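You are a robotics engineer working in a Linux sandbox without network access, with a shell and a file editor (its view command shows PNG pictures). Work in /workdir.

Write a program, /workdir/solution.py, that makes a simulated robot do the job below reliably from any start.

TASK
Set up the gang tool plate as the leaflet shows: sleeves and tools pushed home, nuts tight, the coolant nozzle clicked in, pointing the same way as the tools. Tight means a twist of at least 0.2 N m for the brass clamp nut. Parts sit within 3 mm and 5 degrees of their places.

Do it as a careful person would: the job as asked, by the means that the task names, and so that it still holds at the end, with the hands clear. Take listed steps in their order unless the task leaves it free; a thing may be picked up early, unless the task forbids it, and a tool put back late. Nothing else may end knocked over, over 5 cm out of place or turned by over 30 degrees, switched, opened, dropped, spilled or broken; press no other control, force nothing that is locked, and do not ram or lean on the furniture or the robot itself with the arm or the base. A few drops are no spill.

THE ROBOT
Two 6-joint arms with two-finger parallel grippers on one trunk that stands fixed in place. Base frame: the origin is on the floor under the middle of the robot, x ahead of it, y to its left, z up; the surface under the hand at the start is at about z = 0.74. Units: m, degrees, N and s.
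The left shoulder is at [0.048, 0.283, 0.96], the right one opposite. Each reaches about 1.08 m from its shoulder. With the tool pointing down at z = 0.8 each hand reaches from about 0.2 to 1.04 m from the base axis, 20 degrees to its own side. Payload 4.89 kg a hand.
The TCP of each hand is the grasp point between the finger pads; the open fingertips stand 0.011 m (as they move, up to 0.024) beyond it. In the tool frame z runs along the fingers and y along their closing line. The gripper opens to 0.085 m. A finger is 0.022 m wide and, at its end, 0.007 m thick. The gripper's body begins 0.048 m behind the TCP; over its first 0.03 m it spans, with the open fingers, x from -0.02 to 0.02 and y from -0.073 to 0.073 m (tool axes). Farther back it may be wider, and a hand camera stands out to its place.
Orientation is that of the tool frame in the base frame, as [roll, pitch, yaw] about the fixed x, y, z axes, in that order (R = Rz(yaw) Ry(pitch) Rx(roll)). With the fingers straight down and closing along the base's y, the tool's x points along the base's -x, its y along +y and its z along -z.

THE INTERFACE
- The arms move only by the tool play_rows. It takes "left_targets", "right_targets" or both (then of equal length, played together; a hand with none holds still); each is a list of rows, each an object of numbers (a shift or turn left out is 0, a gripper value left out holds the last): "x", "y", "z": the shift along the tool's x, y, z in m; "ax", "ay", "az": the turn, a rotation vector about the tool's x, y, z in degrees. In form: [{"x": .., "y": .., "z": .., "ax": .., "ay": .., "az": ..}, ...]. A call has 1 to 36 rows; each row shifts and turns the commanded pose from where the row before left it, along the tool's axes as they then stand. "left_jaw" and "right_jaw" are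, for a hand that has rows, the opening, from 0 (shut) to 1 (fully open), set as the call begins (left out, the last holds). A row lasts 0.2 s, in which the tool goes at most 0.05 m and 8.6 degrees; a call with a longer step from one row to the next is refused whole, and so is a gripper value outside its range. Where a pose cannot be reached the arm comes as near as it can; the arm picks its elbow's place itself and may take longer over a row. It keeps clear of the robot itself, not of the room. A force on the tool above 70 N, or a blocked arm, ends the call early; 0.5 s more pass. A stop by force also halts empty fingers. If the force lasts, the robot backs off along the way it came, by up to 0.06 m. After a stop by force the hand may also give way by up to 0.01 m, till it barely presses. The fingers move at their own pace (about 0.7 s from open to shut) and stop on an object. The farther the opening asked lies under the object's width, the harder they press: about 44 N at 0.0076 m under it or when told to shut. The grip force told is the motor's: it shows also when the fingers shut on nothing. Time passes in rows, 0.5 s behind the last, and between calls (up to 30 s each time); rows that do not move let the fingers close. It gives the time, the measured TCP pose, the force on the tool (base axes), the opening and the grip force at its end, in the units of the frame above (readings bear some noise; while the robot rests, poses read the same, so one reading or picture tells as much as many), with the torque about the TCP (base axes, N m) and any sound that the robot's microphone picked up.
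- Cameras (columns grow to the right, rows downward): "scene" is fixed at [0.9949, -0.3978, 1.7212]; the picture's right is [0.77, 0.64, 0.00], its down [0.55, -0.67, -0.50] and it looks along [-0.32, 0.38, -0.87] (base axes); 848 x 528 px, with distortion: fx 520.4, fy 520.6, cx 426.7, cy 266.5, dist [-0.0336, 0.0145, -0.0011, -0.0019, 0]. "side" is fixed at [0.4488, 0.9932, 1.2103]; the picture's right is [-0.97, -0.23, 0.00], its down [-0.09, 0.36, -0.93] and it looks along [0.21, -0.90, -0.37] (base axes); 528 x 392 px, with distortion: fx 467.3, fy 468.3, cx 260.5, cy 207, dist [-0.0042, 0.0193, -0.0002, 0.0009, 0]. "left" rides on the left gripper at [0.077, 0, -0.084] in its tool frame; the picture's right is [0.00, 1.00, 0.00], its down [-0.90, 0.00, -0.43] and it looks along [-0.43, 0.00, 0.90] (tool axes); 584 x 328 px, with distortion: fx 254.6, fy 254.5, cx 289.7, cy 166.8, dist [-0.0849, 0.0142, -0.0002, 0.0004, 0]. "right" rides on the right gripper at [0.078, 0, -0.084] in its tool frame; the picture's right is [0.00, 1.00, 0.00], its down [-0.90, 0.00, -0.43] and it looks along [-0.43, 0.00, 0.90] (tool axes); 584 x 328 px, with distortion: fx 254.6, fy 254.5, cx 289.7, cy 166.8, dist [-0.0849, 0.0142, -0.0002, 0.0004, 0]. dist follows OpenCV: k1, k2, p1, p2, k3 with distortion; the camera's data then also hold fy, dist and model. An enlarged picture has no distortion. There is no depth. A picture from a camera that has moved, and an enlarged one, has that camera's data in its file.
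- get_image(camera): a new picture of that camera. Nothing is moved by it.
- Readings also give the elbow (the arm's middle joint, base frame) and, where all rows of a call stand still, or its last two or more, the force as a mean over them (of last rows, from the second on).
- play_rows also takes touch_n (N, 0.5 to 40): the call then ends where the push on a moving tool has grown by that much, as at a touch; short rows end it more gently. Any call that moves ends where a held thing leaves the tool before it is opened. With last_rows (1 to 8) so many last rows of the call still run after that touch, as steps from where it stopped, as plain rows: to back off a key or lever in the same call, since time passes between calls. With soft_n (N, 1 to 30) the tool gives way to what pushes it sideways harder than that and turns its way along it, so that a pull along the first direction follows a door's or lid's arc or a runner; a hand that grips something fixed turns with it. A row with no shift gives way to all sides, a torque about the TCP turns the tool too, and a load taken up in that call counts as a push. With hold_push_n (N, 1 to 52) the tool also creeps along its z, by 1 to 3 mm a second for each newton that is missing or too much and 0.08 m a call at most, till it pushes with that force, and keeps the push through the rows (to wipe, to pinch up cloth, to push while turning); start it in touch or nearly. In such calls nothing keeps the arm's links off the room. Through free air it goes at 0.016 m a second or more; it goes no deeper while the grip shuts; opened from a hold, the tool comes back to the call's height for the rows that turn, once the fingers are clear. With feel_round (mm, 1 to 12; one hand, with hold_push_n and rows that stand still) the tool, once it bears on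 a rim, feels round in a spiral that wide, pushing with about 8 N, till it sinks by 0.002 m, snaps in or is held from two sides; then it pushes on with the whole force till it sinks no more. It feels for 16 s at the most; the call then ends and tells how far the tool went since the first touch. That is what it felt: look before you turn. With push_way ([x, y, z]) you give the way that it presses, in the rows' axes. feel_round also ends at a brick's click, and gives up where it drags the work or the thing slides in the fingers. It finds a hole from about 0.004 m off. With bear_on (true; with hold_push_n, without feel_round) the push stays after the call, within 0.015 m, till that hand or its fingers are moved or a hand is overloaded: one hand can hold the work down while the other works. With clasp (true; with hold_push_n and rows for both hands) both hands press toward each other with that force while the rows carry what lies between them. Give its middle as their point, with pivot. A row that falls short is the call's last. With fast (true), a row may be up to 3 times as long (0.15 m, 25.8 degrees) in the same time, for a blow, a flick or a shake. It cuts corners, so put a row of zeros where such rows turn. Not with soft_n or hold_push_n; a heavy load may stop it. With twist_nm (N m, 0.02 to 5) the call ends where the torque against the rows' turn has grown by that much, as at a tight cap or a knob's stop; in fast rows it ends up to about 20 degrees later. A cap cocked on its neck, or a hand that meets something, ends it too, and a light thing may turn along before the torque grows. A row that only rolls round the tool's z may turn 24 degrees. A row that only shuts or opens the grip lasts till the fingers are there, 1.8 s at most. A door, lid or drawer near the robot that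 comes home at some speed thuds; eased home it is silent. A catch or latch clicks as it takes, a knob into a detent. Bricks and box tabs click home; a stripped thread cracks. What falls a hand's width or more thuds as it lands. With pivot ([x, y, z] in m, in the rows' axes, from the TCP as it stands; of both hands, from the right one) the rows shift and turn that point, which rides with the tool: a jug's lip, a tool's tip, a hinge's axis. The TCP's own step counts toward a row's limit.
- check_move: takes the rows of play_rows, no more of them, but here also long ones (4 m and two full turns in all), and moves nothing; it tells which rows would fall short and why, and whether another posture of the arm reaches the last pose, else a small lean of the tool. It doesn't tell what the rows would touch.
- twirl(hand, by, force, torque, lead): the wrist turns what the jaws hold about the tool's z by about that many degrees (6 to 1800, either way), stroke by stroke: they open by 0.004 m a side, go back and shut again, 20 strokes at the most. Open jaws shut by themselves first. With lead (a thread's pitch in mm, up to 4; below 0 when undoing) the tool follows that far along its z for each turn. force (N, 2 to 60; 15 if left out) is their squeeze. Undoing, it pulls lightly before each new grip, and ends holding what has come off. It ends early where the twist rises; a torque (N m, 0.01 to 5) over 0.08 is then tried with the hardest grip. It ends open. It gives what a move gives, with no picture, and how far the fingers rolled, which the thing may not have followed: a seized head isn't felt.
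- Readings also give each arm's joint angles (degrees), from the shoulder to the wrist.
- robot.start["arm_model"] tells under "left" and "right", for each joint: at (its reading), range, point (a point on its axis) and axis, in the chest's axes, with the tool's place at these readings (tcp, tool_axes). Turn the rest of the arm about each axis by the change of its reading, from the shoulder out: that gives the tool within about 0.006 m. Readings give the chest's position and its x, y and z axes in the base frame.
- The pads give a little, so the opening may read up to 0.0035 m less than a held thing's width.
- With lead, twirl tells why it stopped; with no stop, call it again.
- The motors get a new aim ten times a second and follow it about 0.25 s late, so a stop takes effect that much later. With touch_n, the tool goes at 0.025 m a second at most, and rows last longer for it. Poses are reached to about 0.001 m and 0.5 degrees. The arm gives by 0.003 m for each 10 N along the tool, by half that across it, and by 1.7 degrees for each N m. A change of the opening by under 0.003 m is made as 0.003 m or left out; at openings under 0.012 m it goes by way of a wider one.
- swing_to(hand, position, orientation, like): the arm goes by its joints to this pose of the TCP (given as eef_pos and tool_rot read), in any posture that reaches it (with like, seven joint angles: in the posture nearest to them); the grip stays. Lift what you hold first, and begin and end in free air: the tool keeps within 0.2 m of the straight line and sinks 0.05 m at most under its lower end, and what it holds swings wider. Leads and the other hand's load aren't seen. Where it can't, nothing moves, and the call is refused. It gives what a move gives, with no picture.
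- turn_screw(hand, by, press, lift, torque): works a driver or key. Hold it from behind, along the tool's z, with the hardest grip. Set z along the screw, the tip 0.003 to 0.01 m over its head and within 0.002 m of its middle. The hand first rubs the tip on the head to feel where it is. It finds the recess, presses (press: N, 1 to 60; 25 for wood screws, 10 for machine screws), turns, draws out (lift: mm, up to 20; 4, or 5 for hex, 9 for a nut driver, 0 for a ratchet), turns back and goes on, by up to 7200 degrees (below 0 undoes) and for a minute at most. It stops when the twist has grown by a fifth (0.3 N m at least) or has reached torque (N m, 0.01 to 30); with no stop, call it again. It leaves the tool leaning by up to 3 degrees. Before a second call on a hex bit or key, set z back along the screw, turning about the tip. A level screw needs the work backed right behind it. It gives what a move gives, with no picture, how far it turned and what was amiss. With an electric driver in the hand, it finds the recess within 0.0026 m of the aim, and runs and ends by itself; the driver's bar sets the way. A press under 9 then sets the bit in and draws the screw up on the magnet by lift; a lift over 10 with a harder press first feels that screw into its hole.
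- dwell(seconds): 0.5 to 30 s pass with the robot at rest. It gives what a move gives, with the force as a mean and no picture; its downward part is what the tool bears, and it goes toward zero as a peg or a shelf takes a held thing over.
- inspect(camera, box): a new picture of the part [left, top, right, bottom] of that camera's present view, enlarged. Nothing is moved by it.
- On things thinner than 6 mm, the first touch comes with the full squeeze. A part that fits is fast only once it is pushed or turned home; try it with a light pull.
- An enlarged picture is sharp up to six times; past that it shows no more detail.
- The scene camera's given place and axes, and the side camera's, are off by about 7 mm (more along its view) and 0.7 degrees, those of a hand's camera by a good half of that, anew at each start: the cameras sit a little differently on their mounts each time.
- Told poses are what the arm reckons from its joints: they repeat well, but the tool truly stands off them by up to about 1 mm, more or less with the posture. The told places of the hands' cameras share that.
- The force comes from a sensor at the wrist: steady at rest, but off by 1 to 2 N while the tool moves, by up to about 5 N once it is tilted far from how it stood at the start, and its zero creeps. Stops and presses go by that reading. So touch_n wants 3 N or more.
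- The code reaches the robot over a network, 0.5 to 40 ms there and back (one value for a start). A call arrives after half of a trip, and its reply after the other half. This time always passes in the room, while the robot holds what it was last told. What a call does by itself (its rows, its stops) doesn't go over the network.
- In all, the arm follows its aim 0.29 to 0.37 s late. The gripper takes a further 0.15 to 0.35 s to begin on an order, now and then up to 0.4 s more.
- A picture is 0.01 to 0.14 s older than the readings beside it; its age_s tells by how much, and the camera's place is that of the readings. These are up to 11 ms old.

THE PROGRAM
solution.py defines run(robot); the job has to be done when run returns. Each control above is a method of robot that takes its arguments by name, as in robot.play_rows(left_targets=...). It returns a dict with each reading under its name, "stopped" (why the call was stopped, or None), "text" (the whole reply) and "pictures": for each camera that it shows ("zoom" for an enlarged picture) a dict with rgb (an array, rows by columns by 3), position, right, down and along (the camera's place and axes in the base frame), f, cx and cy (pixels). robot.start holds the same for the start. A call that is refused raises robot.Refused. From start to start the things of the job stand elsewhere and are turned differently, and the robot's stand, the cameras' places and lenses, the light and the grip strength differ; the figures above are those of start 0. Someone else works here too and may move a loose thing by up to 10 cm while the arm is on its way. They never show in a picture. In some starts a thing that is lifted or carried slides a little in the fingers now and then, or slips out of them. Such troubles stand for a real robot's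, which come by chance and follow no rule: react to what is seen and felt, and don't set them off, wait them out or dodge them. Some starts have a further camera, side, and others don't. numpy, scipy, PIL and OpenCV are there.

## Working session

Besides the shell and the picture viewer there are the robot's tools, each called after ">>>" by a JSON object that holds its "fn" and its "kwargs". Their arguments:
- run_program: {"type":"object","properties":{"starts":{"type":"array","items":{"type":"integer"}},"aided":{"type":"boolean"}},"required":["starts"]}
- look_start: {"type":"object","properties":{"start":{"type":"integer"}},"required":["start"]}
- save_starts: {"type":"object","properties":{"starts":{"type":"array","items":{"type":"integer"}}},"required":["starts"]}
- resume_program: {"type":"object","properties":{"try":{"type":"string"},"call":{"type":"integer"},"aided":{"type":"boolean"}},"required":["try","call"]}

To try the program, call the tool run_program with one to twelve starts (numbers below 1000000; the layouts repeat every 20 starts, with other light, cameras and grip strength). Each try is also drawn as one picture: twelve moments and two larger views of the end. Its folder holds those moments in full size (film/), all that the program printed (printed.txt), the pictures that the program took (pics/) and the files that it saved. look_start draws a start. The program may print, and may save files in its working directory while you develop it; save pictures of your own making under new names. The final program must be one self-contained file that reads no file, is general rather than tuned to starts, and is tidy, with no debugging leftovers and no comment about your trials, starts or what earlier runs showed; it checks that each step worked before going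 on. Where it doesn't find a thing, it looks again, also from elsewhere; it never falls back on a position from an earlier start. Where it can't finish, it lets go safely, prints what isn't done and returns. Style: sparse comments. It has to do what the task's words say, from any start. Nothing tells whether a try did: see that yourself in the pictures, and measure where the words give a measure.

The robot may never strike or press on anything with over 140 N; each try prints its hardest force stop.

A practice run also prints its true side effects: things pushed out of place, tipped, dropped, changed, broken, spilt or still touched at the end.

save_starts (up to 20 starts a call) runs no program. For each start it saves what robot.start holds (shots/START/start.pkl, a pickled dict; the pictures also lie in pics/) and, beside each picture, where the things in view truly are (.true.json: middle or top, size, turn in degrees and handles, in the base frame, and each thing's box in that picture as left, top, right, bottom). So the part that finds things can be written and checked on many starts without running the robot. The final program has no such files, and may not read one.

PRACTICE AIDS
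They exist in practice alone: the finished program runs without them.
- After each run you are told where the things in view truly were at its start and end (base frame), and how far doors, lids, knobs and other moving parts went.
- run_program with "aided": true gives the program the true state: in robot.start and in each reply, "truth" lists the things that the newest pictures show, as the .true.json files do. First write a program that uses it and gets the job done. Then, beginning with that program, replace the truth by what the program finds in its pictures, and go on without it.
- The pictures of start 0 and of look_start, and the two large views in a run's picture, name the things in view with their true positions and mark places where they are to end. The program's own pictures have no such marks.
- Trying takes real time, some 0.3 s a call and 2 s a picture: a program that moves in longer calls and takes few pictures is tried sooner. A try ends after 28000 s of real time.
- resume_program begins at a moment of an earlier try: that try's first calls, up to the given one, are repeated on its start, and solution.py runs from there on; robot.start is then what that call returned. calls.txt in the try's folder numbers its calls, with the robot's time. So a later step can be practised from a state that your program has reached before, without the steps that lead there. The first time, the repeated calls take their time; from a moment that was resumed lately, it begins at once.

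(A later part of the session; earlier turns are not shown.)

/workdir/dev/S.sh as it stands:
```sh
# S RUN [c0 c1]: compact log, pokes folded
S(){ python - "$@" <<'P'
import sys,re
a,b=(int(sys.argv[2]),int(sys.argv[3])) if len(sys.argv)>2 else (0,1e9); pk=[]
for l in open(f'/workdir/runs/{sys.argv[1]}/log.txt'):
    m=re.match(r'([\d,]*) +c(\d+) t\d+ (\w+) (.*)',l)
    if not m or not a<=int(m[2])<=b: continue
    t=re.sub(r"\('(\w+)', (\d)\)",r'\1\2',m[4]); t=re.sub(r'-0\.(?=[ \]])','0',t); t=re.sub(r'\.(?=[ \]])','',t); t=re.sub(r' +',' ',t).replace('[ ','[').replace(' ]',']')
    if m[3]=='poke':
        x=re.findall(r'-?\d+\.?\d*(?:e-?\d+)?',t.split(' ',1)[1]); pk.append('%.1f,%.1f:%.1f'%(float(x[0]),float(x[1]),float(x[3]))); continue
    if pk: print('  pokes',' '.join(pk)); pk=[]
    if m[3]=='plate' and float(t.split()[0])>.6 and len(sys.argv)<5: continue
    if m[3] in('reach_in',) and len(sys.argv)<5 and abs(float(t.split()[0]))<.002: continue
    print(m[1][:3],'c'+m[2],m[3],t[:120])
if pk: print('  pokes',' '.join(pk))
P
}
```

>>> {"fn": "run_program", "kwargs": {"starts": [41,56,60,62,64,65,67,69,71,74,78,79]}}

```text
start 41: the program ran to its end; ended at 2119 s after 872 calls; force stops 0; side effects: none; picture: runs/026_start41/film.png
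truly, at the start (base frame, m): gang tool plate middle [0.788, -0.054, 0.775], turned -167.0 degrees; split tool holder middle [0.83, 0.319, 0.76], turned 155.0 degrees; bronze reducing sleeve middle [0.867, -0.158, 0.77], turned -76.0 degrees; red bar stop middle [0.77, -0.298, 0.77], turned -76.0 degrees; split tool holder middle [0.775, 0.516, 0.76], turned 100.0 degrees; bronze reducing sleeve middle [0.881, -0.213, 0.77], turned -76.0 degrees; yellow center drill middle [0.744, -0.189, 0.77], turned -76.0 degrees; split tool holder middle [0.894, 0.09, 0.76], turned 63.0 degrees; bronze reducing sleeve middle [0.895, -0.267, 0.77], turned -76.0 degrees; blue twist drill middle [0.775, -0.355, 0.77], turned -76.0 degrees; split tool holder middle [0.753, 0.197, 0.76], turned 20.0 degrees; bronze reducing sleeve middle [0.908, -0.321, 0.77], turned -76.0 degrees; green countersink middle [0.756, -0.244, 0.77], turned -76.0 degrees; brass clamp nut middle [0.573, 0.458, 0.748], turned -30.0 degrees; brass clamp nut middle [0.62, 0.255, 0.748], turned -131.0 degrees; brass clamp nut middle [0.566, 0.089, 0.748], turned -94.0 degrees
truly, at the end (base frame, m): gang tool plate middle [0.736, -0.051, 0.775], turned -152.0 degrees; split tool holder middle [0.839, 0.005, 0.776], turned -152.0 degrees; bronze reducing sleeve middle [0.841, 0.017, 0.778], turned -152.0 degrees; red bar stop middle [0.826, 0.044, 0.777], turned -153.0 degrees; split tool holder middle [0.665, -0.089, 0.776], turned -153.0 degrees; bronze reducing sleeve middle [0.783, -0.015, 0.778], turned -152.0 degrees; yellow center drill middle [0.769, 0.011, 0.777], turned -153.0 degrees; split tool holder middle [0.781, -0.027, 0.776], turned -153.0 degrees; bronze reducing sleeve middle [0.725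, -0.046, 0.778], turned -152.0 degrees; blue twist drill middle [0.706, -0.011, 0.777], turned -152.0 degrees; split tool holder middle [0.723, -0.058, 0.776], turned -152.0 degrees; bronze reducing sleeve middle [0.667, -0.078, 0.778], turned -152.0 degrees; green countersink middle [0.653, -0.05, 0.777], turned -153.0 degrees; brass clamp nut middle [0.648, -0.088, 0.804], turned -96.0 degrees; brass clamp nut middle [0.764, -0.025, 0.804], turned -168.0 degrees; brass clamp nut middle [0.822, 0.006, 0.804], turned -114.0 degrees
The gang tool plate is set up.
calls 872 t 2119.0 real 5462 fail {'hol0': 0.3, 'stage': 0.5, 'nut3': 0.6, 'noz0': 1.3}

start 56: the program ran to its end; ended at 2051 s after 831 calls; force stops 0; side effects: none; picture: runs/026_start56/film.png
truly, at the start (base frame, m): gang tool plate middle [0.524, 0.165, 0.775], turned -18.0 degrees; split tool holder middle [0.746, 0.076, 0.76], turned 28.0 degrees; bronze reducing sleeve middle [0.684, -0.091, 0.77], turned -107.0 degrees; red bar stop middle [0.528, -0.159, 0.77], turned -107.0 degrees; split tool holder middle [0.572, 0.337, 0.76], turned -130.0 degrees; bronze reducing sleeve middle [0.668, -0.144, 0.77], turned -107.0 degrees; yellow center drill middle [0.562, -0.053, 0.77], turned -107.0 degrees; split tool holder middle [0.43, 0.333, 0.76], turned 140.0 degrees; bronze reducing sleeve middle [0.651, -0.198, 0.77], turned -107.0 degrees; blue twist drill middle [0.503, -0.21, 0.77], turned -107.0 degrees; split tool holder middle [0.816, 0.446, 0.76], turned -119.0 degrees; bronze reducing sleeve middle [0.635, -0.251, 0.77], turned -107.0 degrees; green countersink middle [0.545, -0.106, 0.77], turned -107.0 degrees; brass clamp nut middle [0.79, 0.344,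 0.748], turned -58.0 degrees; brass clamp nut middle [0.539, 0.409, 0.748], turned -123.0 degrees; brass clamp nut middle [0.578, 0.466, 0.748], turned 19.0 degrees
truly, at the end (base frame, m): gang tool plate middle [0.56, 0.176, 0.775], turned -48.0 degrees; split tool holder middle [0.481, 0.263, 0.776], turned -49.0 degrees; bronze reducing sleeve middle [0.514, 0.213, 0.778], turned 133.0 degrees; red bar stop middle [0.446, 0.242, 0.777], turned -49.0 degrees; split tool holder middle [0.526, 0.214, 0.776], turned -48.0 degrees; bronze reducing sleeve middle [0.558, 0.165, 0.778], turned -49.0 degrees; yellow center drill middle [0.492, 0.192, 0.777], turned -48.0 degrees; split tool holder middle [0.57, 0.165, 0.776], turned -49.0 degrees; bronze reducing sleeve middle [0.603, 0.116, 0.778], turned -49.0 degrees; blue twist drill middle [0.528, 0.138, 0.777], turned -49.0 degrees; split tool holder middle [0.614, 0.116, 0.776], turned -49.0 degrees; bronze reducing sleeve middle [0.47, 0.262, 0.778], turned -49.0 degrees; green countersink middle [0.579, 0.096, 0.777], turned -50.0 degrees; brass clamp nut middle [0.573, 0.148, 0.804], turned -93.0 degrees; brass clamp nut middle [0.484, 0.246, 0.804], turned -158.0 degrees; brass clamp nut middle [0.617, 0.099, 0.804], turned -32.0 degrees
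The gang tool plate is set up.
calls 831 t 2051.2 real 5265 fail {'hol0': 0.3, 'sle0': 1, 'stage': 1.0, 'noz0': 1.3}

start 60: the program ran to its end; ended at 2249 s after 925 calls; force stops 0; side effects: none; picture: runs/026_start60/film.png
truly, at the start (base frame, m): gang tool plate middle [0.76, 0.013, 0.775], turned 70.0 degrees; split tool holder middle [0.776, 0.276, 0.76], turned 31.0 degrees; bronze reducing sleeve middle [0.75, -0.215, 0.77], turned -91.0 degrees; red bar stop middle [0.62, -0.326, 0.77], turned -91.0 degrees; split tool holder middle [0.523, 0.173, 0.76], turned -91.0 degrees; bronze reducing sleeve middle [0.749, -0.271, 0.77], turned -91.0 degrees; yellow center drill middle [0.622, -0.214, 0.77], turned -91.0 degrees; split tool holder middle [0.501, 0.364, 0.76], turned 135.0 degrees; bronze reducing sleeve middle [0.749, -0.327, 0.77], turned -91.0 degrees; blue twist drill middle [0.61, -0.382, 0.77], turned -91.0 degrees; split tool holder middle [0.89, 0.494, 0.76], turned 122.0 degrees; bronze reducing sleeve middle [0.748, -0.383, 0.77], turned -91.0 degrees; green countersink middle [0.621, -0.27, 0.77], turned -91.0 degrees; brass clamp nut middle [0.621, -0.148, 0.748], turned -86.0 degrees; brass clamp nut middle [0.891, 0.427, 0.748], turned 61.0 degrees; brass clamp nut middle [0.683, 0.274, 0.748], turned -33.0 degrees
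truly, at the end (base frame, m): gang tool plate middle [0.76, 0.013, 0.775], turned 70.0 degrees; split tool holder middle [0.719, -0.097, 0.776], turned 69.0 degrees; bronze reducing sleeve middle [0.726, -0.107, 0.778], turned 69.0 degrees; red bar stop middle [0.755, -0.118, 0.777], turned 69.0 degrees; split tool holder middle [0.742, -0.035, 0.776], turned 69.0 degrees; bronze reducing sleeve middle [0.748, -0.045, 0.778], turned 69.0 degrees; yellow center drill middle [0.776, -0.055, 0.777], turned 69.0 degrees; split tool holder middle [0.764, 0.027, 0.776], turned 69.0 degrees; bronze reducing sleeve middle [0.77, 0.018, 0.778], turned 69.0 degrees; blue twist drill middle [0.808, 0.003, 0.777], turned 68.0 degrees; split tool holder middle [0.787, 0.09, 0.776], turned 69.0 degrees; bronze reducing sleeve middle [0.793, 0.08, 0.778], turned 69.0 degrees; green countersink middle [0.822, 0.068, 0.777], turned 69.0 degrees; brass clamp nut middle [0.733, -0.087, 0.804], turned -112.0 degrees; brass clamp nut middle [0.8, 0.1, 0.804], turned 5.0 degrees; brass clamp nut middle [0.778, 0.038, 0.804], turned -74.0 degrees
Not done: nozzle 1
calls 925 t 2248.9 real 5220 fail {'stage': 0.5, 'nut0': 0.3, 'noz0': 9.6}

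start 62: the program ran to its end; ended at 2287 s after 948 calls; force stops 0; side effects: none; picture: runs/026_start62/film.png
truly, at the start (base frame, m): gang tool plate middle [0.605, 0.028, 0.775], turned 172.0 degrees; split tool holder middle [0.773, 0.201, 0.76], turned -57.0 degrees; bronze reducing sleeve middle [0.735, -0.136, 0.77], turned -89.0 degrees; red bar stop middle [0.607, -0.249, 0.77], turned -89.0 degrees; split tool holder middle [0.689, 0.249, 0.76], turned -44.0 degrees; bronze reducing sleeve middle [0.736, -0.192, 0.77], turned -89.0 degrees; yellow center drill middle [0.607, -0.137, 0.77], turned -89.0 degrees; split tool holder middle [0.651, 0.361, 0.76], turned 54.0 degrees; bronze reducing sleeve middle [0.736, -0.248, 0.77], turned -89.0 degrees; blue twist drill middle [0.599, -0.305, 0.77], turned -89.0 degrees; split tool holder middle [0.561, 0.513, 0.76], turned -161.0 degrees; bronze reducing sleeve middle [0.737, -0.304, 0.77], turned -89.0 degrees; green countersink middle [0.607, -0.193, 0.77], turned -89.0 degrees; brass clamp nut middle [0.589, 0.245, 0.748], turned 109.0 degrees; brass clamp nut middle [0.58, 0.391, 0.748], turned 66.0 degrees; brass clamp nut middle [0.419, 0.409, 0.748], turned -70.0 degrees
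truly, at the end (base frame, m): gang tool plate middle [0.605, 0.028, 0.775], turned 172.0 degrees; split tool holder middle [0.721, 0.012, 0.776], turned 172.0 degrees; bronze reducing sleeve middle [0.729, 0.021, 0.778], turned 172.0 degrees; red bar stop middle [0.734, 0.052, 0.777], turned 173.0 degrees; split tool holder middle [0.656, 0.021, 0.776], turned 172.0 degrees; bronze reducing sleeve middle [0.664, 0.029, 0.778], turned 169.0 degrees; yellow center drill middle [0.668, 0.059, 0.777], turned 173.0 degrees; split tool holder middle [0.525, 0.039, 0.776], turned 172.0 degrees; bronze reducing sleeve middle [0.598, 0.039, 0.778], turned 172.0 degrees; blue twist drill middle [0.604, 0.079, 0.777], turned 173.0 degrees; split tool holder middle [0.59, 0.03, 0.776], turned 173.0 degrees; bronze reducing sleeve middle [0.533, 0.047, 0.778], turned 172.0 degrees; green countersink middle [0.537, 0.078, 0.777], turned 173.0 degrees; brass clamp nut middle [0.643, 0.032, 0.804], turned 65.0 degrees; brass clamp nut middle [0.578, 0.041, 0.804], turned 5.0 degrees; brass clamp nut middle [0.512, 0.05, 0.804], turned -127.0 degrees
The gang tool plate is set up.
calls 948 t 2286.6 real 5553 fail {'hol3': 0.6, 'sle1': 1, 'yel1': 1.9, 'stage': 1.5, 'noz0': 1}

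start 64: the program ran to its end; ended at 1228 s after 760 calls; force stops 0; side effects: none; picture: runs/026_start64/film.png
truly, at the start (base frame, m): gang tool plate middle [0.657, -0.008, 0.775], turned -175.0 degrees; split tool holder middle [0.432, 0.377, 0.76], turned 167.0 degrees; bronze reducing sleeve middle [0.821, -0.107, 0.77], turned -83.0 degrees; red bar stop middle [0.707, -0.234, 0.77], turned -83.0 degrees; split tool holder middle [0.772, 0.155, 0.76], turned -129.0 degrees; bronze reducing sleeve middle [0.828, -0.163, 0.77], turned -83.0 degrees; yellow center drill middle [0.695, -0.122, 0.77], turned -83.0 degrees; split tool holder middle [0.642, 0.146, 0.76], turned -123.0 degrees; bronze reducing sleeve middle [0.835, -0.218, 0.77], turned -83.0 degrees; blue twist drill middle [0.704, -0.29, 0.77], turned -83.0 degrees; split tool holder middle [0.673, 0.385, 0.76], turned -3.0 degrees; bronze reducing sleeve middle [0.841, -0.274, 0.77], turned -83.0 degrees; green countersink middle [0.7, -0.178, 0.77], turned -83.0 degrees; brass clamp nut middle [0.532, 0.285, 0.748], turned 30.0 degrees; brass clamp nut middle [0.814, 0.093, 0.748], turned 11.0 degrees; brass clamp nut middle [0.746, 0.314, 0.748], turned -97.0 degrees
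truly, at the end (base frame, m): gang tool plate middle [0.657, -0.008, 0.775], turned -175.0 degrees; split tool holder middle [0.708, -0.004, 0.776], turned -176.0 degrees; bronze reducing sleeve middle [0.78, 0.012, 0.778], turned -175.0 degrees; red bar stop middle [0.777, 0.043, 0.777], turned -176.0 degrees; split tool holder middle [0.773, 0.002, 0.776], turned -175.0 degrees; bronze reducing sleeve middle [0.714, 0.006, 0.778], turned -176.0 degrees; yellow center drill middle [0.712, 0.036, 0.777], turned -177.0 degrees; split tool holder middle [0.576, -0.015, 0.776], turned -175.0 degrees; bronze reducing sleeve middle [0.648, 0.0, 0.778], turned -175.0 degrees; blue twist drill middle [0.645, 0.04, 0.777], turned -175.0 degrees; split tool holder middle [0.642, -0.009, 0.776], turned -176.0 degrees; bronze reducing sleeve middle [0.582, -0.006, 0.778], turned -175.0 degrees; green countersink middle [0.704, -0.233, 0.77], turned 97.0 degrees; brass clamp nut middle [0.532, 0.285, 0.748], turned 30.0 degrees; brass clamp nut middle [0.814, 0.093, 0.748], turned 11.0 degrees; brass clamp nut middle [0.746, 0.314, 0.748], turned -97.0 degrees
Not done: green 4, nut 1, nut 2, nut 3, nut 4, nozzle 1
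calls 760 t 1227.9 real 2298 fail {'hol0': 1, 'hol3': 0.3, 'gre3': 9}

start 65: the program ran to its end; ended at 1969 s after 783 calls; force stops 0; side effects: none; picture: runs/026_start65/film.png
truly, at the start (base frame, m): gang tool plate middle [0.684, -0.075, 0.775], turned 100.0 degrees; split tool holder middle [0.839, 0.281, 0.76], turned 109.0 degrees; bronze reducing sleeve middle [0.777, -0.338, 0.77], turned -91.0 degrees; red bar stop middle [0.646, -0.448, 0.77], turned -91.0 degrees; split tool holder middle [0.582, 0.31, 0.76], turned -10.0 degrees; bronze reducing sleeve middle [0.776, -0.394, 0.77], turned -91.0 degrees; yellow center drill middle [0.65, -0.336, 0.77], turned -91.0 degrees; split tool holder middle [0.512, 0.392, 0.76], turned 104.0 degrees; bronze reducing sleeve middle [0.775, -0.45, 0.77], turned -91.0 degrees; blue twist drill middle [0.636, -0.503, 0.77], turned -91.0 degrees; split tool holder middle [0.757, 0.131, 0.76], turned -103.0 degrees; bronze reducing sleeve middle [0.774, -0.506, 0.77], turned -91.0 degrees; green countersink middle [0.648, -0.392, 0.77], turned -91.0 degrees; brass clamp nut middle [0.548, -0.092, 0.748], turned -99.0 degrees; brass clamp nut middle [0.552, 0.139, 0.748], turned 138.0 degrees; brass clamp nut middle [0.852, 0.069, 0.748], turned 163.0 degrees
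truly, at the end (base frame, m): gang tool plate middle [0.685, -0.073, 0.775], turned 71.0 degrees; split tool holder middle [0.69, -0.059, 0.776], turned 69.0 degrees; bronze reducing sleeve middle [0.652, -0.193, 0.778], turned 70.0 degrees; red bar stop middle [0.681, -0.204, 0.777], turned 69.0 degrees; split tool holder middle [0.668, -0.121, 0.776], turned 70.0 degrees; bronze reducing sleeve middle [0.674, -0.131, 0.778], turned 70.0 degrees; yellow center drill middle [0.702, -0.141, 0.777], turned 69.0 degrees; split tool holder middle [0.711, 0.004, 0.776], turned 69.0 degrees; bronze reducing sleeve middle [0.696, -0.069, 0.778], turned 69.0 degrees; blue twist drill middle [0.734, -0.083, 0.777], turned 69.0 degrees; split tool holder middle [0.646, -0.183, 0.776], turned 69.0 degrees; bronze reducing sleeve middle [0.718, -0.006, 0.778], turned 70.0 degrees; green countersink middle [0.747, -0.017, 0.777], turned 69.0 degrees; brass clamp nut middle [0.659, -0.173, 0.804], turned 89.0 degrees; brass clamp nut middle [0.703, -0.048, 0.804], turned 113.0 degrees; brass clamp nut middle [0.725, 0.014, 0.804], turned -176.0 degrees
The gang tool plate is set up.
calls 783 t 1969.5 real 5040 fail {'hol0': 0.3, 'stage': 0.5, 'nut3': 0.3}

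start 67: the program ran to its end; ended at 1998 s after 800 calls; force stops 0; side effects: none; picture: runs/026_start67/film.png
truly, at the start (base frame, m): gang tool plate middle [0.759, 0.03, 0.775], turned -95.0 degrees; split tool holder middle [0.658, 0.04, 0.76], turned 29.0 degrees; bronze reducing sleeve middle [0.656, -0.201, 0.77], turned -64.0 degrees; red bar stop middle [0.588, -0.358, 0.77], turned -64.0 degrees; split tool holder middle [0.66, 0.271, 0.76], turned -11.0 degrees; bronze reducing sleeve middle [0.681, -0.252, 0.77], turned -64.0 degrees; yellow center drill middle [0.541, -0.257, 0.77], turned -64.0 degrees; split tool holder middle [0.5, 0.057, 0.76], turned -124.0 degrees; bronze reducing sleeve middle [0.705, -0.302, 0.77], turned -64.0 degrees; blue twist drill middle [0.604, -0.413, 0.77], turned -64.0 degrees; split tool holder middle [0.584, 0.052, 0.76], turned 21.0 degrees; bronze reducing sleeve middle [0.729, -0.353, 0.77], turned -64.0 degrees; green countersink middle [0.565, -0.307, 0.77], turned -64.0 degrees; brass clamp nut middle [0.593, 0.321, 0.748], turned 107.0 degrees; brass clamp nut middle [0.679, 0.445, 0.748], turned -7.0 degrees; brass clamp nut middle [0.797, 0.503, 0.748], turned -141.0 degrees
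truly, at the end (base frame, m): gang tool plate middle [0.759, 0.03, 0.775], turned -95.0 degrees; split tool holder middle [0.771, 0.147, 0.776], turned -97.0 degrees; bronze reducing sleeve middle [0.762, 0.155, 0.778], turned -97.0 degrees; red bar stop middle [0.731, 0.159, 0.777], turned -101.0 degrees; split tool holder middle [0.752, -0.05, 0.776], turned -97.0 degrees; bronze reducing sleeve middle [0.756, 0.089, 0.778], turned -97.0 degrees; yellow center drill middle [0.726, 0.093, 0.777], turned -96.0 degrees; split tool holder middle [0.758, 0.016, 0.776], turned -97.0 degrees; bronze reducing sleeve middle [0.75, 0.024, 0.778], turned -96.0 degrees; blue twist drill middle [0.71, 0.028, 0.777], turned -96.0 degrees; split tool holder middle [0.765, 0.081, 0.776], turned -97.0 degrees; bronze reducing sleeve middle [0.744, -0.042, 0.778], turned -97.0 degrees; green countersink middle [0.713, -0.038, 0.777], turned -97.0 degrees; brass clamp nut middle [0.754, 0.068, 0.804], turned 64.0 degrees; brass clamp nut middle [0.747, 0.002, 0.804], turned -63.0 degrees; brass clamp nut middle [0.741, -0.063, 0.804], turned 161.0 degrees
The gang tool plate is set up.
calls 800 t 1997.8 real 5063 fail {'red0': 1.3, 'stage': 0.5, 'noz0': 0.3}

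start 69: the program ran to its end; ended at 1087 s after 662 calls; force stops 0; side effects: none; picture: runs/026_start69/film.png
truly, at the start (base frame, m): gang tool plate middle [0.774, -0.063, 0.775], turned -100.0 degrees; split tool holder middle [0.67, -0.059, 0.76], turned 52.0 degrees; bronze reducing sleeve middle [0.661, -0.272, 0.77], turned -79.0 degrees; red bar stop middle [0.556, -0.407, 0.77], turned -79.0 degrees; split tool holder middle [0.591, 0.086, 0.76], turned -154.0 degrees; bronze reducing sleeve middle [0.672, -0.327, 0.77], turned -79.0 degrees; yellow center drill middle [0.536, -0.297, 0.77], turned -79.0 degrees; split tool holder middle [0.566, 0.209, 0.76], turned 88.0 degrees; bronze reducing sleeve middle [0.683, -0.382, 0.77], turned -79.0 degrees; blue twist drill middle [0.558, -0.464, 0.77], turned -79.0 degrees; split tool holder middle [0.705, 0.19, 0.76], turned 123.0 degrees; bronze reducing sleeve middle [0.693, -0.437, 0.77], turned -79.0 degrees; green countersink middle [0.546, -0.352, 0.77], turned -79.0 degrees; brass clamp nut middle [0.507, 0.033, 0.748], turned 107.0 degrees; brass clamp nut middle [0.505, -0.07, 0.748], turned 99.0 degrees; brass clamp nut middle [0.517, 0.085, 0.748], turned -52.0 degrees
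truly, at the end (base frame, m): gang tool plate middle [0.774, -0.063, 0.775], turned -100.0 degrees; split tool holder middle [0.796, 0.052, 0.776], turned -102.0 degrees; bronze reducing sleeve middle [0.789, 0.061, 0.778], turned -102.0 degrees; red bar stop middle [0.556, -0.408, 0.77], turned -79.0 degrees; split tool holder middle [0.772, -0.078, 0.776], turned -101.0 degrees; bronze reducing sleeve middle [0.776, -0.005, 0.778], turned -101.0 degrees; yellow center drill middle [0.535, -0.298, 0.77], turned -79.0 degrees; split tool holder middle [0.76, -0.143, 0.776], turned -100.0 degrees; bronze reducing sleeve middle [0.765, -0.069, 0.778], turned -101.0 degrees; blue twist drill middle [0.558, -0.465, 0.77], turned -79.0 degrees; split tool holder middle [0.784, -0.013, 0.776], turned -101.0 degrees; bronze reducing sleeve middle [0.753, -0.135, 0.778], turned -100.0 degrees; green countersink middle [0.545, -0.353, 0.77], turned -79.0 degrees; brass clamp nut middle [0.507, 0.033, 0.748], turned 107.0 degrees; brass clamp nut middle [0.505, -0.07, 0.748], turned 99.0 degrees; brass clamp nut middle [0.517, 0.085, 0.748], turned -52.0 degrees
Not done: red 1, yellow 2, blue 3, green 4, nut 1, nut 2, nut 3, nut 4, nozzle 1
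calls 662 t 1087.2 real 2035 fail {'hol0': 0.3, 'sle3': 1.3, 'red0': 9.2}

start 71: the program ran to its end; ended at 1896 s after 766 calls; force stops 0; side effects: none; picture: runs/026_start71/film.png
truly, at the start (base frame, m): gang tool plate middle [0.632, 0.042, 0.775], turned -31.0 degrees; split tool holder middle [0.862, 0.242, 0.76], turned 96.0 degrees; bronze reducing sleeve middle [0.767, -0.232, 0.77], turned -115.0 degrees; red bar stop middle [0.603, -0.28, 0.77], turned -115.0 degrees; split tool holder middle [0.595, 0.2, 0.76], turned -30.0 degrees; bronze reducing sleeve middle [0.744, -0.283, 0.77], turned -115.0 degrees; yellow center drill middle [0.651, -0.179, 0.77], turned -115.0 degrees; split tool holder middle [0.554, 0.354, 0.76], turned 101.0 degrees; bronze reducing sleeve middle [0.721, -0.334, 0.77], turned -115.0 degrees; blue twist drill middle [0.572, -0.328, 0.77], turned -115.0 degrees; split tool holder middle [0.629, 0.308, 0.76], turned 160.0 degrees; bronze reducing sleeve middle [0.697, -0.385, 0.77], turned -115.0 degrees; green countersink middle [0.627, -0.23, 0.77], turned -115.0 degrees; brass clamp nut middle [0.849, -0.039, 0.748], turned -135.0 degrees; brass clamp nut middle [0.757, 0.255, 0.748], turned -95.0 degrees; brass clamp nut middle [0.84, 0.024, 0.748], turned -115.0 degrees
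truly, at the end (base frame, m): gang tool plate middle [0.635, 0.025, 0.775], turned -46.0 degrees; split tool holder middle [0.6, 0.063, 0.776], turned -48.0 degrees; bronze reducing sleeve middle [0.543, 0.109, 0.778], turned -47.0 degrees; red bar stop middle [0.52, 0.088, 0.777], turned -48.0 degrees; split tool holder middle [0.555, 0.11, 0.776], turned -47.0 degrees; bronze reducing sleeve middle [0.589, 0.062, 0.778], turned -47.0 degrees; yellow center drill middle [0.566, 0.041, 0.777], turned -48.0 degrees; split tool holder middle [0.646, 0.015, 0.776], turned -47.0 degrees; bronze reducing sleeve middle [0.634, 0.014, 0.778], turned -47.0 degrees; blue twist drill middle [0.605, -0.014, 0.777], turned -48.0 degrees; split tool holder middle [0.692, -0.033, 0.776], turned -47.0 degrees; bronze reducing sleeve middle [0.68, -0.034, 0.778], turned -47.0 degrees; green countersink middle [0.657, -0.055, 0.777], turned -46.0 degrees; brass clamp nut middle [0.603, 0.046, 0.804], turned -144.0 degrees; brass clamp nut middle [0.649, -0.002, 0.804], turned -149.0 degrees; brass clamp nut middle [0.558, 0.094, 0.804], turned -135.0 degrees
The gang tool plate is set up.
calls 766 t 1895.7 real 4771 fail {'hol0': 0.9, 'stage': 0.5, 'noz0': 0.3}

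start 74: the program ran to its end; ended at 2065 s after 827 calls; force stops 0; side effects: none; picture: runs/026_start74/film.png
truly, at the start (base frame, m): gang tool plate middle [0.589, -0.136, 0.775], turned -4.0 degrees; split tool holder middle [0.828, 0.372, 0.76], turned 4.0 degrees; bronze reducing sleeve middle [0.72, -0.277, 0.77], turned -100.0 degrees; red bar stop middle [0.574, -0.366, 0.77], turned -100.0 degrees; split tool holder middle [0.606, 0.024, 0.76], turned -99.0 degrees; bronze reducing sleeve middle [0.71, -0.332, 0.77], turned -100.0 degrees; yellow center drill middle [0.594, -0.256, 0.77], turned -100.0 degrees; split tool holder middle [0.448, 0.096, 0.76], turned -32.0 degrees; bronze reducing sleeve middle [0.701, -0.388, 0.77], turned -100.0 degrees; blue twist drill middle [0.555, -0.42, 0.77], turned -100.0 degrees; split tool holder middle [0.737, 0.06, 0.76], turned 9.0 degrees; bronze reducing sleeve middle [0.691, -0.443, 0.77], turned -100.0 degrees; green countersink middle [0.584, -0.311, 0.77], turned -100.0 degrees; brass clamp nut middle [0.753, -0.069, 0.748], turned 14.0 degrees; brass clamp nut middle [0.824, 0.218, 0.748], turned 36.0 degrees; brass clamp nut middle [0.832, 0.077, 0.748], turned 53.0 degrees
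truly, at the end (base frame, m): gang tool plate middle [0.559, -0.101, 0.775], turned 26.0 degrees; split tool holder middle [0.632, -0.065, 0.776], turned 25.0 degrees; bronze reducing sleeve middle [0.451, -0.163, 0.778], turned 25.0 degrees; red bar stop middle [0.464, -0.192, 0.777], turned 24.0 degrees; split tool holder middle [0.513, -0.123, 0.776], turned 24.0 degrees; bronze reducing sleeve middle [0.511, -0.134, 0.778], turned 25.0 degrees; yellow center drill middle [0.523, -0.162, 0.777], turned 25.0 degrees; split tool holder middle [0.572, -0.094, 0.776], turned 24.0 degrees; bronze reducing sleeve middle [0.629, -0.077, 0.778], turned 25.0 degrees; blue twist drill middle [0.587, -0.142, 0.777], turned 24.0 degrees; split tool holder middle [0.454, -0.152, 0.776], turned 24.0 degrees; bronze reducing sleeve middle [0.57, -0.105, 0.778], turned 24.0 degrees; green countersink middle [0.642, -0.105, 0.777], turned 24.0 degrees; brass clamp nut middle [0.471, -0.154, 0.804], turned -8.0 degrees; brass clamp nut middle [0.649, -0.067, 0.804], turned -17.0 degrees; brass clamp nut middle [0.589, -0.096, 0.804], turned 15.0 degrees
The gang tool plate is set up.
calls 827 t 2065.4 real 5280 fail {'hol0': 0.6, 'sle2': 2, 'stage': 0.5}

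start 78: the program ran to its end; ended at 2340 s after 1066 calls; force stops 0; side effects: none; picture: runs/026_start78/film.png
truly, at the start (base frame, m): gang tool plate middle [0.77, 0.072, 0.775], turned -88.0 degrees; split tool holder middle [0.552, 0.187, 0.76], turned 61.0 degrees; bronze reducing sleeve middle [0.741, -0.164, 0.77], turned -100.0 degrees; red bar stop middle [0.595, -0.253, 0.77], turned -100.0 degrees; split tool holder middle [0.592, 0.329, 0.76], turned 123.0 degrees; bronze reducing sleeve middle [0.731, -0.219, 0.77], turned -100.0 degrees; yellow center drill middle [0.615, -0.143, 0.77], turned -100.0 degrees; split tool holder middle [0.644, 0.181, 0.76], turned -39.0 degrees; bronze reducing sleeve middle [0.722, -0.274, 0.77], turned -100.0 degrees; blue twist drill middle [0.577, -0.307, 0.77], turned -100.0 degrees; split tool holder middle [0.576, 0.486, 0.76], turned -107.0 degrees; bronze reducing sleeve middle [0.713, -0.33, 0.77], turned -100.0 degrees; green countersink middle [0.605, -0.198, 0.77], turned -100.0 degrees; brass clamp nut middle [0.71, 0.375, 0.748], turned -95.0 degrees; brass clamp nut middle [0.519, 0.407, 0.748], turned -137.0 degrees; brass clamp nut middle [0.798, 0.314, 0.748], turned 73.0 degrees
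truly, at the end (base frame, m): gang tool plate middle [0.771, 0.073, 0.775], turned -88.0 degrees; split tool holder middle [0.769, 0.124, 0.776], turned -89.0 degrees; bronze reducing sleeve middle [0.758, 0.197, 0.778], turned -89.0 degrees; red bar stop middle [0.726, 0.196, 0.777], turned -89.0 degrees; split tool holder middle [0.772, 0.058, 0.776], turned -90.0 degrees; bronze reducing sleeve middle [0.76, 0.131, 0.778], turned -89.0 degrees; yellow center drill middle [0.73, 0.13, 0.777], turned -90.0 degrees; split tool holder middle [0.767, 0.19, 0.776], turned -89.0 degrees; bronze reducing sleeve middle [0.762, 0.065, 0.778], turned -89.0 degrees; blue twist drill middle [0.722, 0.065, 0.777], turned -90.0 degrees; split tool holder middle [0.774, -0.008, 0.776], turned -89.0 degrees; bronze reducing sleeve middle [0.764, -0.001, 0.778], turned -89.0 degrees; green countersink middle [0.733, -0.001, 0.777], turned -88.0 degrees; brass clamp nut middle [0.76, 0.109, 0.804], turned -140.0 degrees; brass clamp nut middle [0.765, -0.023, 0.804], turned 161.0 degrees; brass clamp nut middle [0.758, 0.175, 0.804], turned 42.0 degrees
The gang tool plate is set up.
calls 1066 t 2339.7 real 6548 fail {'stage': 0.5, 'noz0': 1.3}

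start 79: the program ran to its end; ended at 1965 s after 813 calls; force stops 0; side effects: none; picture: runs/026_start79/film.png
truly, at the start (base frame, m): gang tool plate middle [0.811, -0.063, 0.775], turned -93.0 degrees; split tool holder middle [0.627, -0.076, 0.76], turned 11.0 degrees; bronze reducing sleeve middle [0.774, -0.287, 0.77], turned -66.0 degrees; red bar stop middle [0.703, -0.442, 0.77], turned -66.0 degrees; split tool holder middle [0.861, 0.18, 0.76], turned 155.0 degrees; bronze reducing sleeve middle [0.797, -0.338, 0.77], turned -66.0 degrees; yellow center drill middle [0.658, -0.34, 0.77], turned -66.0 degrees; split tool holder middle [0.995, 0.219, 0.76], turned 25.0 degrees; bronze reducing sleeve middle [0.82, -0.389, 0.77], turned -66.0 degrees; blue twist drill middle [0.718, -0.497, 0.77], turned -66.0 degrees; split tool holder middle [0.51, 0.215, 0.76], turned -169.0 degrees; bronze reducing sleeve middle [0.843, -0.44, 0.77], turned -66.0 degrees; green countersink middle [0.68, -0.391, 0.77], turned -66.0 degrees; brass clamp nut middle [0.733, -0.127, 0.748], turned 50.0 degrees; brass clamp nut middle [0.722, -0.02, 0.748], turned 129.0 degrees; brass clamp nut middle [0.775, 0.231, 0.748], turned 174.0 degrees
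truly, at the end (base frame, m): gang tool plate middle [0.811, -0.063, 0.775], turned -93.0 degrees; split tool holder middle [0.818, 0.054, 0.776], turned -95.0 degrees; bronze reducing sleeve middle [0.809, 0.061, 0.778], turned -94.0 degrees; red bar stop middle [0.778, 0.064, 0.777], turned -95.0 degrees; split tool holder middle [0.814, -0.012, 0.776], turned -95.0 degrees; bronze reducing sleeve middle [0.805, -0.005, 0.778], turned -95.0 degrees; yellow center drill middle [0.776, -0.002, 0.777], turned -95.0 degrees; split tool holder middle [0.807, -0.144, 0.776], turned -95.0 degrees; bronze reducing sleeve middle [0.802, -0.071, 0.778], turned -94.0 degrees; blue twist drill middle [0.762, -0.067, 0.777], turned -95.0 degrees; split tool holder middle [0.811, -0.078, 0.776], turned -95.0 degrees; bronze reducing sleeve middle [0.798, -0.136, 0.778], turned -95.0 degrees; green countersink middle [0.767, -0.134, 0.777], turned -94.0 degrees; brass clamp nut middle [0.807, 0.04, 0.804], turned 40.0 degrees; brass clamp nut middle [0.804, -0.026, 0.804], turned -40.0 degrees; brass clamp nut middle [0.797, -0.158, 0.804], turned 125.0 degrees
The gang tool plate is set up.
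calls 813 t 1964.6 real 4909 fail {'sle2': 0.3, 'stage': 0.5, 'nut3': 0.3, 'noz0': 1.3}
```

```bash
cd /workdir; for s in 41 56 60 62 64 65 67 69 71 74 78 79; do echo "== $s"; grep -E " (trouble|recovery|gone) " runs/026_start$s/log.txt | cut -c1-110 | head -6; done
```

```text
== 41
    c766 t1924 trouble ('nozzle', 0) the nozzle can't be seated as it is held
== 56
    c199 t308 trouble ('sleeve', 0) the sleeve has slipped out of the fingers
    c770 t1936 trouble ('nozzle', 0) the nozzle isn't home
== 60
125 c479 t800 gone nut [607.1 -56.8 739.7][-0.  0.  0.]
    c769 t1876 trouble ('nozzle', 0) no clear way for the left hand
204 c773 t1882 gone nozzle [553.9 336.6 750. ][  89.5    9.  -125. ]
    c812 t1986 trouble ('nozzle', 0) there is no way to get at a nozzle
    c843 t2046 trouble ('nozzle', 0) there is no way to get at a nozzle
    c847 t2063 trouble ('nozzle', 0) there is no way to get at a nozzle
== 62
    c236 t368 trouble ('sleeve', 1) the sleeve has slipped out of the fingers
    c448 t775 trouble ('yellow', 1) the fingers didn't close on the yellow
    c810 t2047 trouble ('nozzle', 0) the nozzle can't be seated as it is held
== 64
    c71 t80 trouble ('holder', 0) the holder has slipped out of the fingers
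    c516 t863 trouble ('green', 3) the green has slipped out of the fingers
    c538 t908 trouble ('green', 3) the fingers didn't close on the green
    c584 t975 trouble ('green', 3) the fingers didn't close on the green
    c604 t1002 trouble ('green', 3) the fingers didn't close on the green
    c622 t1026 trouble ('green', 3) the fingers didn't close on the green
== 65
== 67
    c345 t562 trouble ('red', 0) the red has slipped out of the fingers
== 69
032 c63 t67 gone holder [592.8  92.8 738.8][  -0.1   -0.1 -154.2]
    c338 t542 trouble ('sleeve', 3) the sleeve has slipped out of the fingers
    c436 t709 trouble ('red', 0) the fingers didn't close on the red
    c473 t789 trouble ('red', 0) the fingers didn't close on the red
    c496 t827 trouble ('red', 0) the fingers didn't close on the red
    c517 t863 trouble ('red', 0) the fingers didn't close on the red
== 71
== 74
033 c79 t107 gone holder [474.1  87.3 739.8][ -0.1   0.  -33.5]
    c283 t454 trouble ('sleeve', 2) the sleeve has slipped out of the fingers
    c307 t486 trouble ('sleeve', 2) the sleeve hasn't come down to the table
== 78
    c926 t2104 trouble ('nozzle', 0) the nozzle doesn't go in
== 79
    c761 t1868 trouble ('nozzle', 0) the nozzle can't be seated as it is held
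```

```bash
cd /workdir && . dev/S.sh; S 026_start69 420 500 v; echo; S 026_start64 490 606 v; echo; S 026_start62 432 490 v
```

```text
099 c423 glance 28.3
100 c424 identify ['red'] [0.556 -0.407 0.769] red[563.5 -405.5 768.8][0 89.3 11.1]0.75A 0.732
101 c428 near red 0.767 [0.9 0.4 0][0 -0.2 -0.1]
 c434 reach_in 0.000138 None
 c435 closed red 0.0269 [-0.3 0 0.2][0 -0.1 0]
 c436 trouble red0 the fingers didn't close on the red
102 c442 plate 0.655 [0.3 0.8 0][0 0 -0.1]
103 c442 measure red0 0.0836 0 [0 0.1 -4.9][-0.1 0 0]
 c442 detour red right [557.6 -406.5 786][180 0 11] [553.5 -179.9 767.3][180 0.9 -30]
104 c446 glance 28.2
105 c447 identify ['red'] [0.558 -0.406 0.769] red[548.6 -408.4 768.5][180 89.9 10.4]0.75A 0.514
 c448 moved red0 the red lies differently
106 c450 plate 0.672 [0.1 0.2 0][0 0 -0.2]
107 c450 measure red0 0.0892 0 [0 0.2 -10.6][-0.1 0 0]
 c450 detour red right [555.5 -407.1 785.8][180 0 -169.6] [535.5 -175 767.3][180 -0.1 180]
108 c454 glance 28
109 c455 identify ['red'] [0.556 -0.407 0.769] red[563.1 -405.9 768.1][-180 89.7 -168.8]0.75A 0.688
 c456 moved red0 the red lies differently
110 c458 plate 0.602 [-0.1 0.2 0][0 0 -0.3]
111 c458 measure red0 0.0716 0 [0 -0.1 -5.5][0 0 0]
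 c458 detour red right [556.2 -407.2 788.5][180 0 -168.8] [554.4 -175 770.3][180 0.3 180]
112 c462 glance 27.8
113 c463 identify ['red'] [0.556 -0.407 0.768] red[563.4 -406.1 767.7][180 89.6 -168.8]0.75A 0.688
114 c467 near red 0.763 [0.6 0.8 0.1][-0.1 0.4 -0.2]
 c471 reach_in -0.000199 None
 c472 closed red 0.0269 [-0.6 0 -0.2][0 -0.1 0]
 c473 trouble red0 the fingers didn't close on the red
115 c479 plate 0.615 [0.1 -1.4 0][0 0 0.1]
116 c479 measure red0 0.0702 0 [0 0.1 -10.8][0 0 0]
 c479 detour red right [544.4 -409.2 788.4][180 0 -169] [541.2 -175 770.3][180 0.8 -180]
117 c483 glance 28.8
118 c484 identify ['red'] [0.557 -0.407 0.768] red[563.2 -405.9 768.3][180 89.6 -169.1]0.75A 0.712
119 c488 near red 0.78 [0.5 0.3 0.1][-0.1 0.4 0.1]
 c494 reach_in 4.32e-05 None
 c495 closed red 0.0269 [-0.5 0 -0.2][0 -0.4 0]
 c496 trouble red0 the fingers didn't close on the red

  pokes -0.0,-0.3:9.2
 c495 push blue2 7 [0.2 0.2 1][-0.2 0.2 0.4] [0.9 0.9 -0.6] False
 c496 push blue2 10 [0.2 0.3 1.1][-0.2 0.6 0.6] [1.2 1.3 -0.7] False
109 c500 plate 0.719 [0 -0.3 0][0 0 0]
110 c500 measure blue2 0.627 0.992 [0.1 -0.1 -0.1][-0.2 -0.1 0]
 c500 pick green3 left 0.169
111 c503 identify ['green'] [0.699 -0.177 0.77] green[707.9 -176.5 769.9][0.7 89.9 7.5]C 0.672
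112 c507 near green 0.662 [0.4 -0.2 -0.1][0 0 -0.3]
 c513 reach_in -0.00045 stopped in row 7 (left hand): the force on the tool changed by as much as was asked; the commanded pose now lie
 c514 closed green 0.0196 [0.2 0 0.1][0 0 0]
 c516 trouble green3 the green has slipped out of the fingers
113 c522 glance 22.1
114 c523 identify ['green'] [0.71 -0.235 0.755] green[711.2 -232.1 768.1][0 87.3 8.3]0.75A 0.824
115 c525 plate 0.669 [0 0.5 0][0 0 -0.1]
116 c525 measure green3 0.118 0 [0 0 -7.8][0 0 0]
 c525 detour green right [704.3 -233.1 785.1][180 0 -171.7] [583.9 -300 767.3][180 -2.7 180]
117 c528 identify ['green'] [0.704 -0.233 0.768] green[712.4 -232.2 768.1][0 87.3 6.9]0.75A 0.765
118 c532 near green 0.581 [0.1 0.1 0.1][0 -0.3 -0.3]
 c536 reach_in -0.000538 None
 c537 closed green 0.0268 [-0.3 0 -0.4][0 0.1 0]
 c538 trouble green3 the fingers didn't close on the green
119 c568 survey {} [655 -8.1 740][0 0 -174.7] [877.7 159.8 740][0 0 6] [909.6 -675.8 740][0 0 1.9]
131 c570 plate 0.737 [1.7 0.4 0][0 0 0.1]
132 c570 measure green3 0.103 0 [0 -0.4 0.2][-0.1 0 0]
 c570 detour green right [688.2 -234.8 783.9][-180 15 -173.5] [566.5 -300 766.9][-180 12.1 -180]
133 c572 identify ['green'] [0.706 -0.233 0.768] green[713.7 -231.6 768.2][0 87.7 6.6]0.75A 0.769
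134 c576 near green 0.606 [0.6 0.1 0][0.1 -0.8 0]
 c582 reach_in 0.000361 None
 c583 closed green 0.0268 [1 0 0.6][0 0.2 0]
 c584 trouble green3 the fingers didn't close on the green
135 c590 plate 0.702 [0.3 0.5 0][0 0 -0.2]
136 c590 measure green3 0.105 0 [0 -0.2 0.1][0 0 0]
 c590 detour green right [719.2 -231 785.8][-180 0 -173.3] [596 -300 767.3][-180 -3 180]
137 c592 identify ['green'] [0.707 -0.232 0.768] green[712.6 -231.7 768.2][0 86.7 7]0.75A 0.788
138 c596 near green 0.725 [0.5 0.2 0.1][0 0.2 -0.2]
 c602 reach_in -0.000579 None
 c603 closed green 0.0268 [0.2 0 -0.6][0 0.3 0]
 c604 trouble green3 the fingers didn't close on the green

117 c435 glance 30.6
118 c436 identify ['yellow'] [0.607 -0.137 0.771] yellow[613.9 -137.5 770.3][0 89.3 1]0.75A 0.706
119 c440 near yellow 0.834 [0.3 -0.1 0][0 -0.7 -0.4]
 c446 reach_in 5.65e-05 None
 c447 closed yellow 0.0269 [-0.6 0 0.1][0 0 0]
 c448 trouble yellow1 the fingers didn't close on the yellow
120 c454 plate 0.73 [0.6 0.3 0][0 0 -0.1]
121 c454 measure yellow1 0.102 0 [0 0.1 0.8][0 0 0]
 c454 detour yellow right [607.2 -137.7 790.5][-180 0 -179.3] [483.6 -75 770.3][-180 -1.3 -180]
122 c458 glance 30.1
123 c459 identify ['yellow'] [0.607 -0.138 0.77] yellow[614.1 -137.5 770.1][0 88.7 1.3]0.75A 0.756
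124 c463 near yellow 0.846 [0.2 -0.1 0][0 -0.1 -0.7]
 c468 reach_in 0.000328 None
 c469 closed yellow 0.0195 [0.1 0 2.5][0 0.1 0]
125 c473 held yellow 0.883 [-0.2 0 0][0 0.1 0]
 c478 moved yellow1 a part has been laid somewhere else
126 c480 plate 0.72 [0 -0.2 0][0 0 0]
127 c480 measure yellow1 0.0686 0 [0 -0.2 0.9][0 0 0]
 c480 pick yellow1 left 0.431
128 c485 glance 29.2
129 c486 identify ['yellow'] [0.483 -0.075 0.75] yellow[492.3 -81.8 750.1][170.9 89.7 171]0.74 0.738
 c487 moved yellow1 the yellow lies differently
130 c489 plate 0.731 [0.5 -0.2 0][0 0 0]
131 c489 measure yellow1 0.0888 0.0402 [0 -0.1 0.1][-0.1 0 0]
 c489 pick yellow1 left 1.04
```

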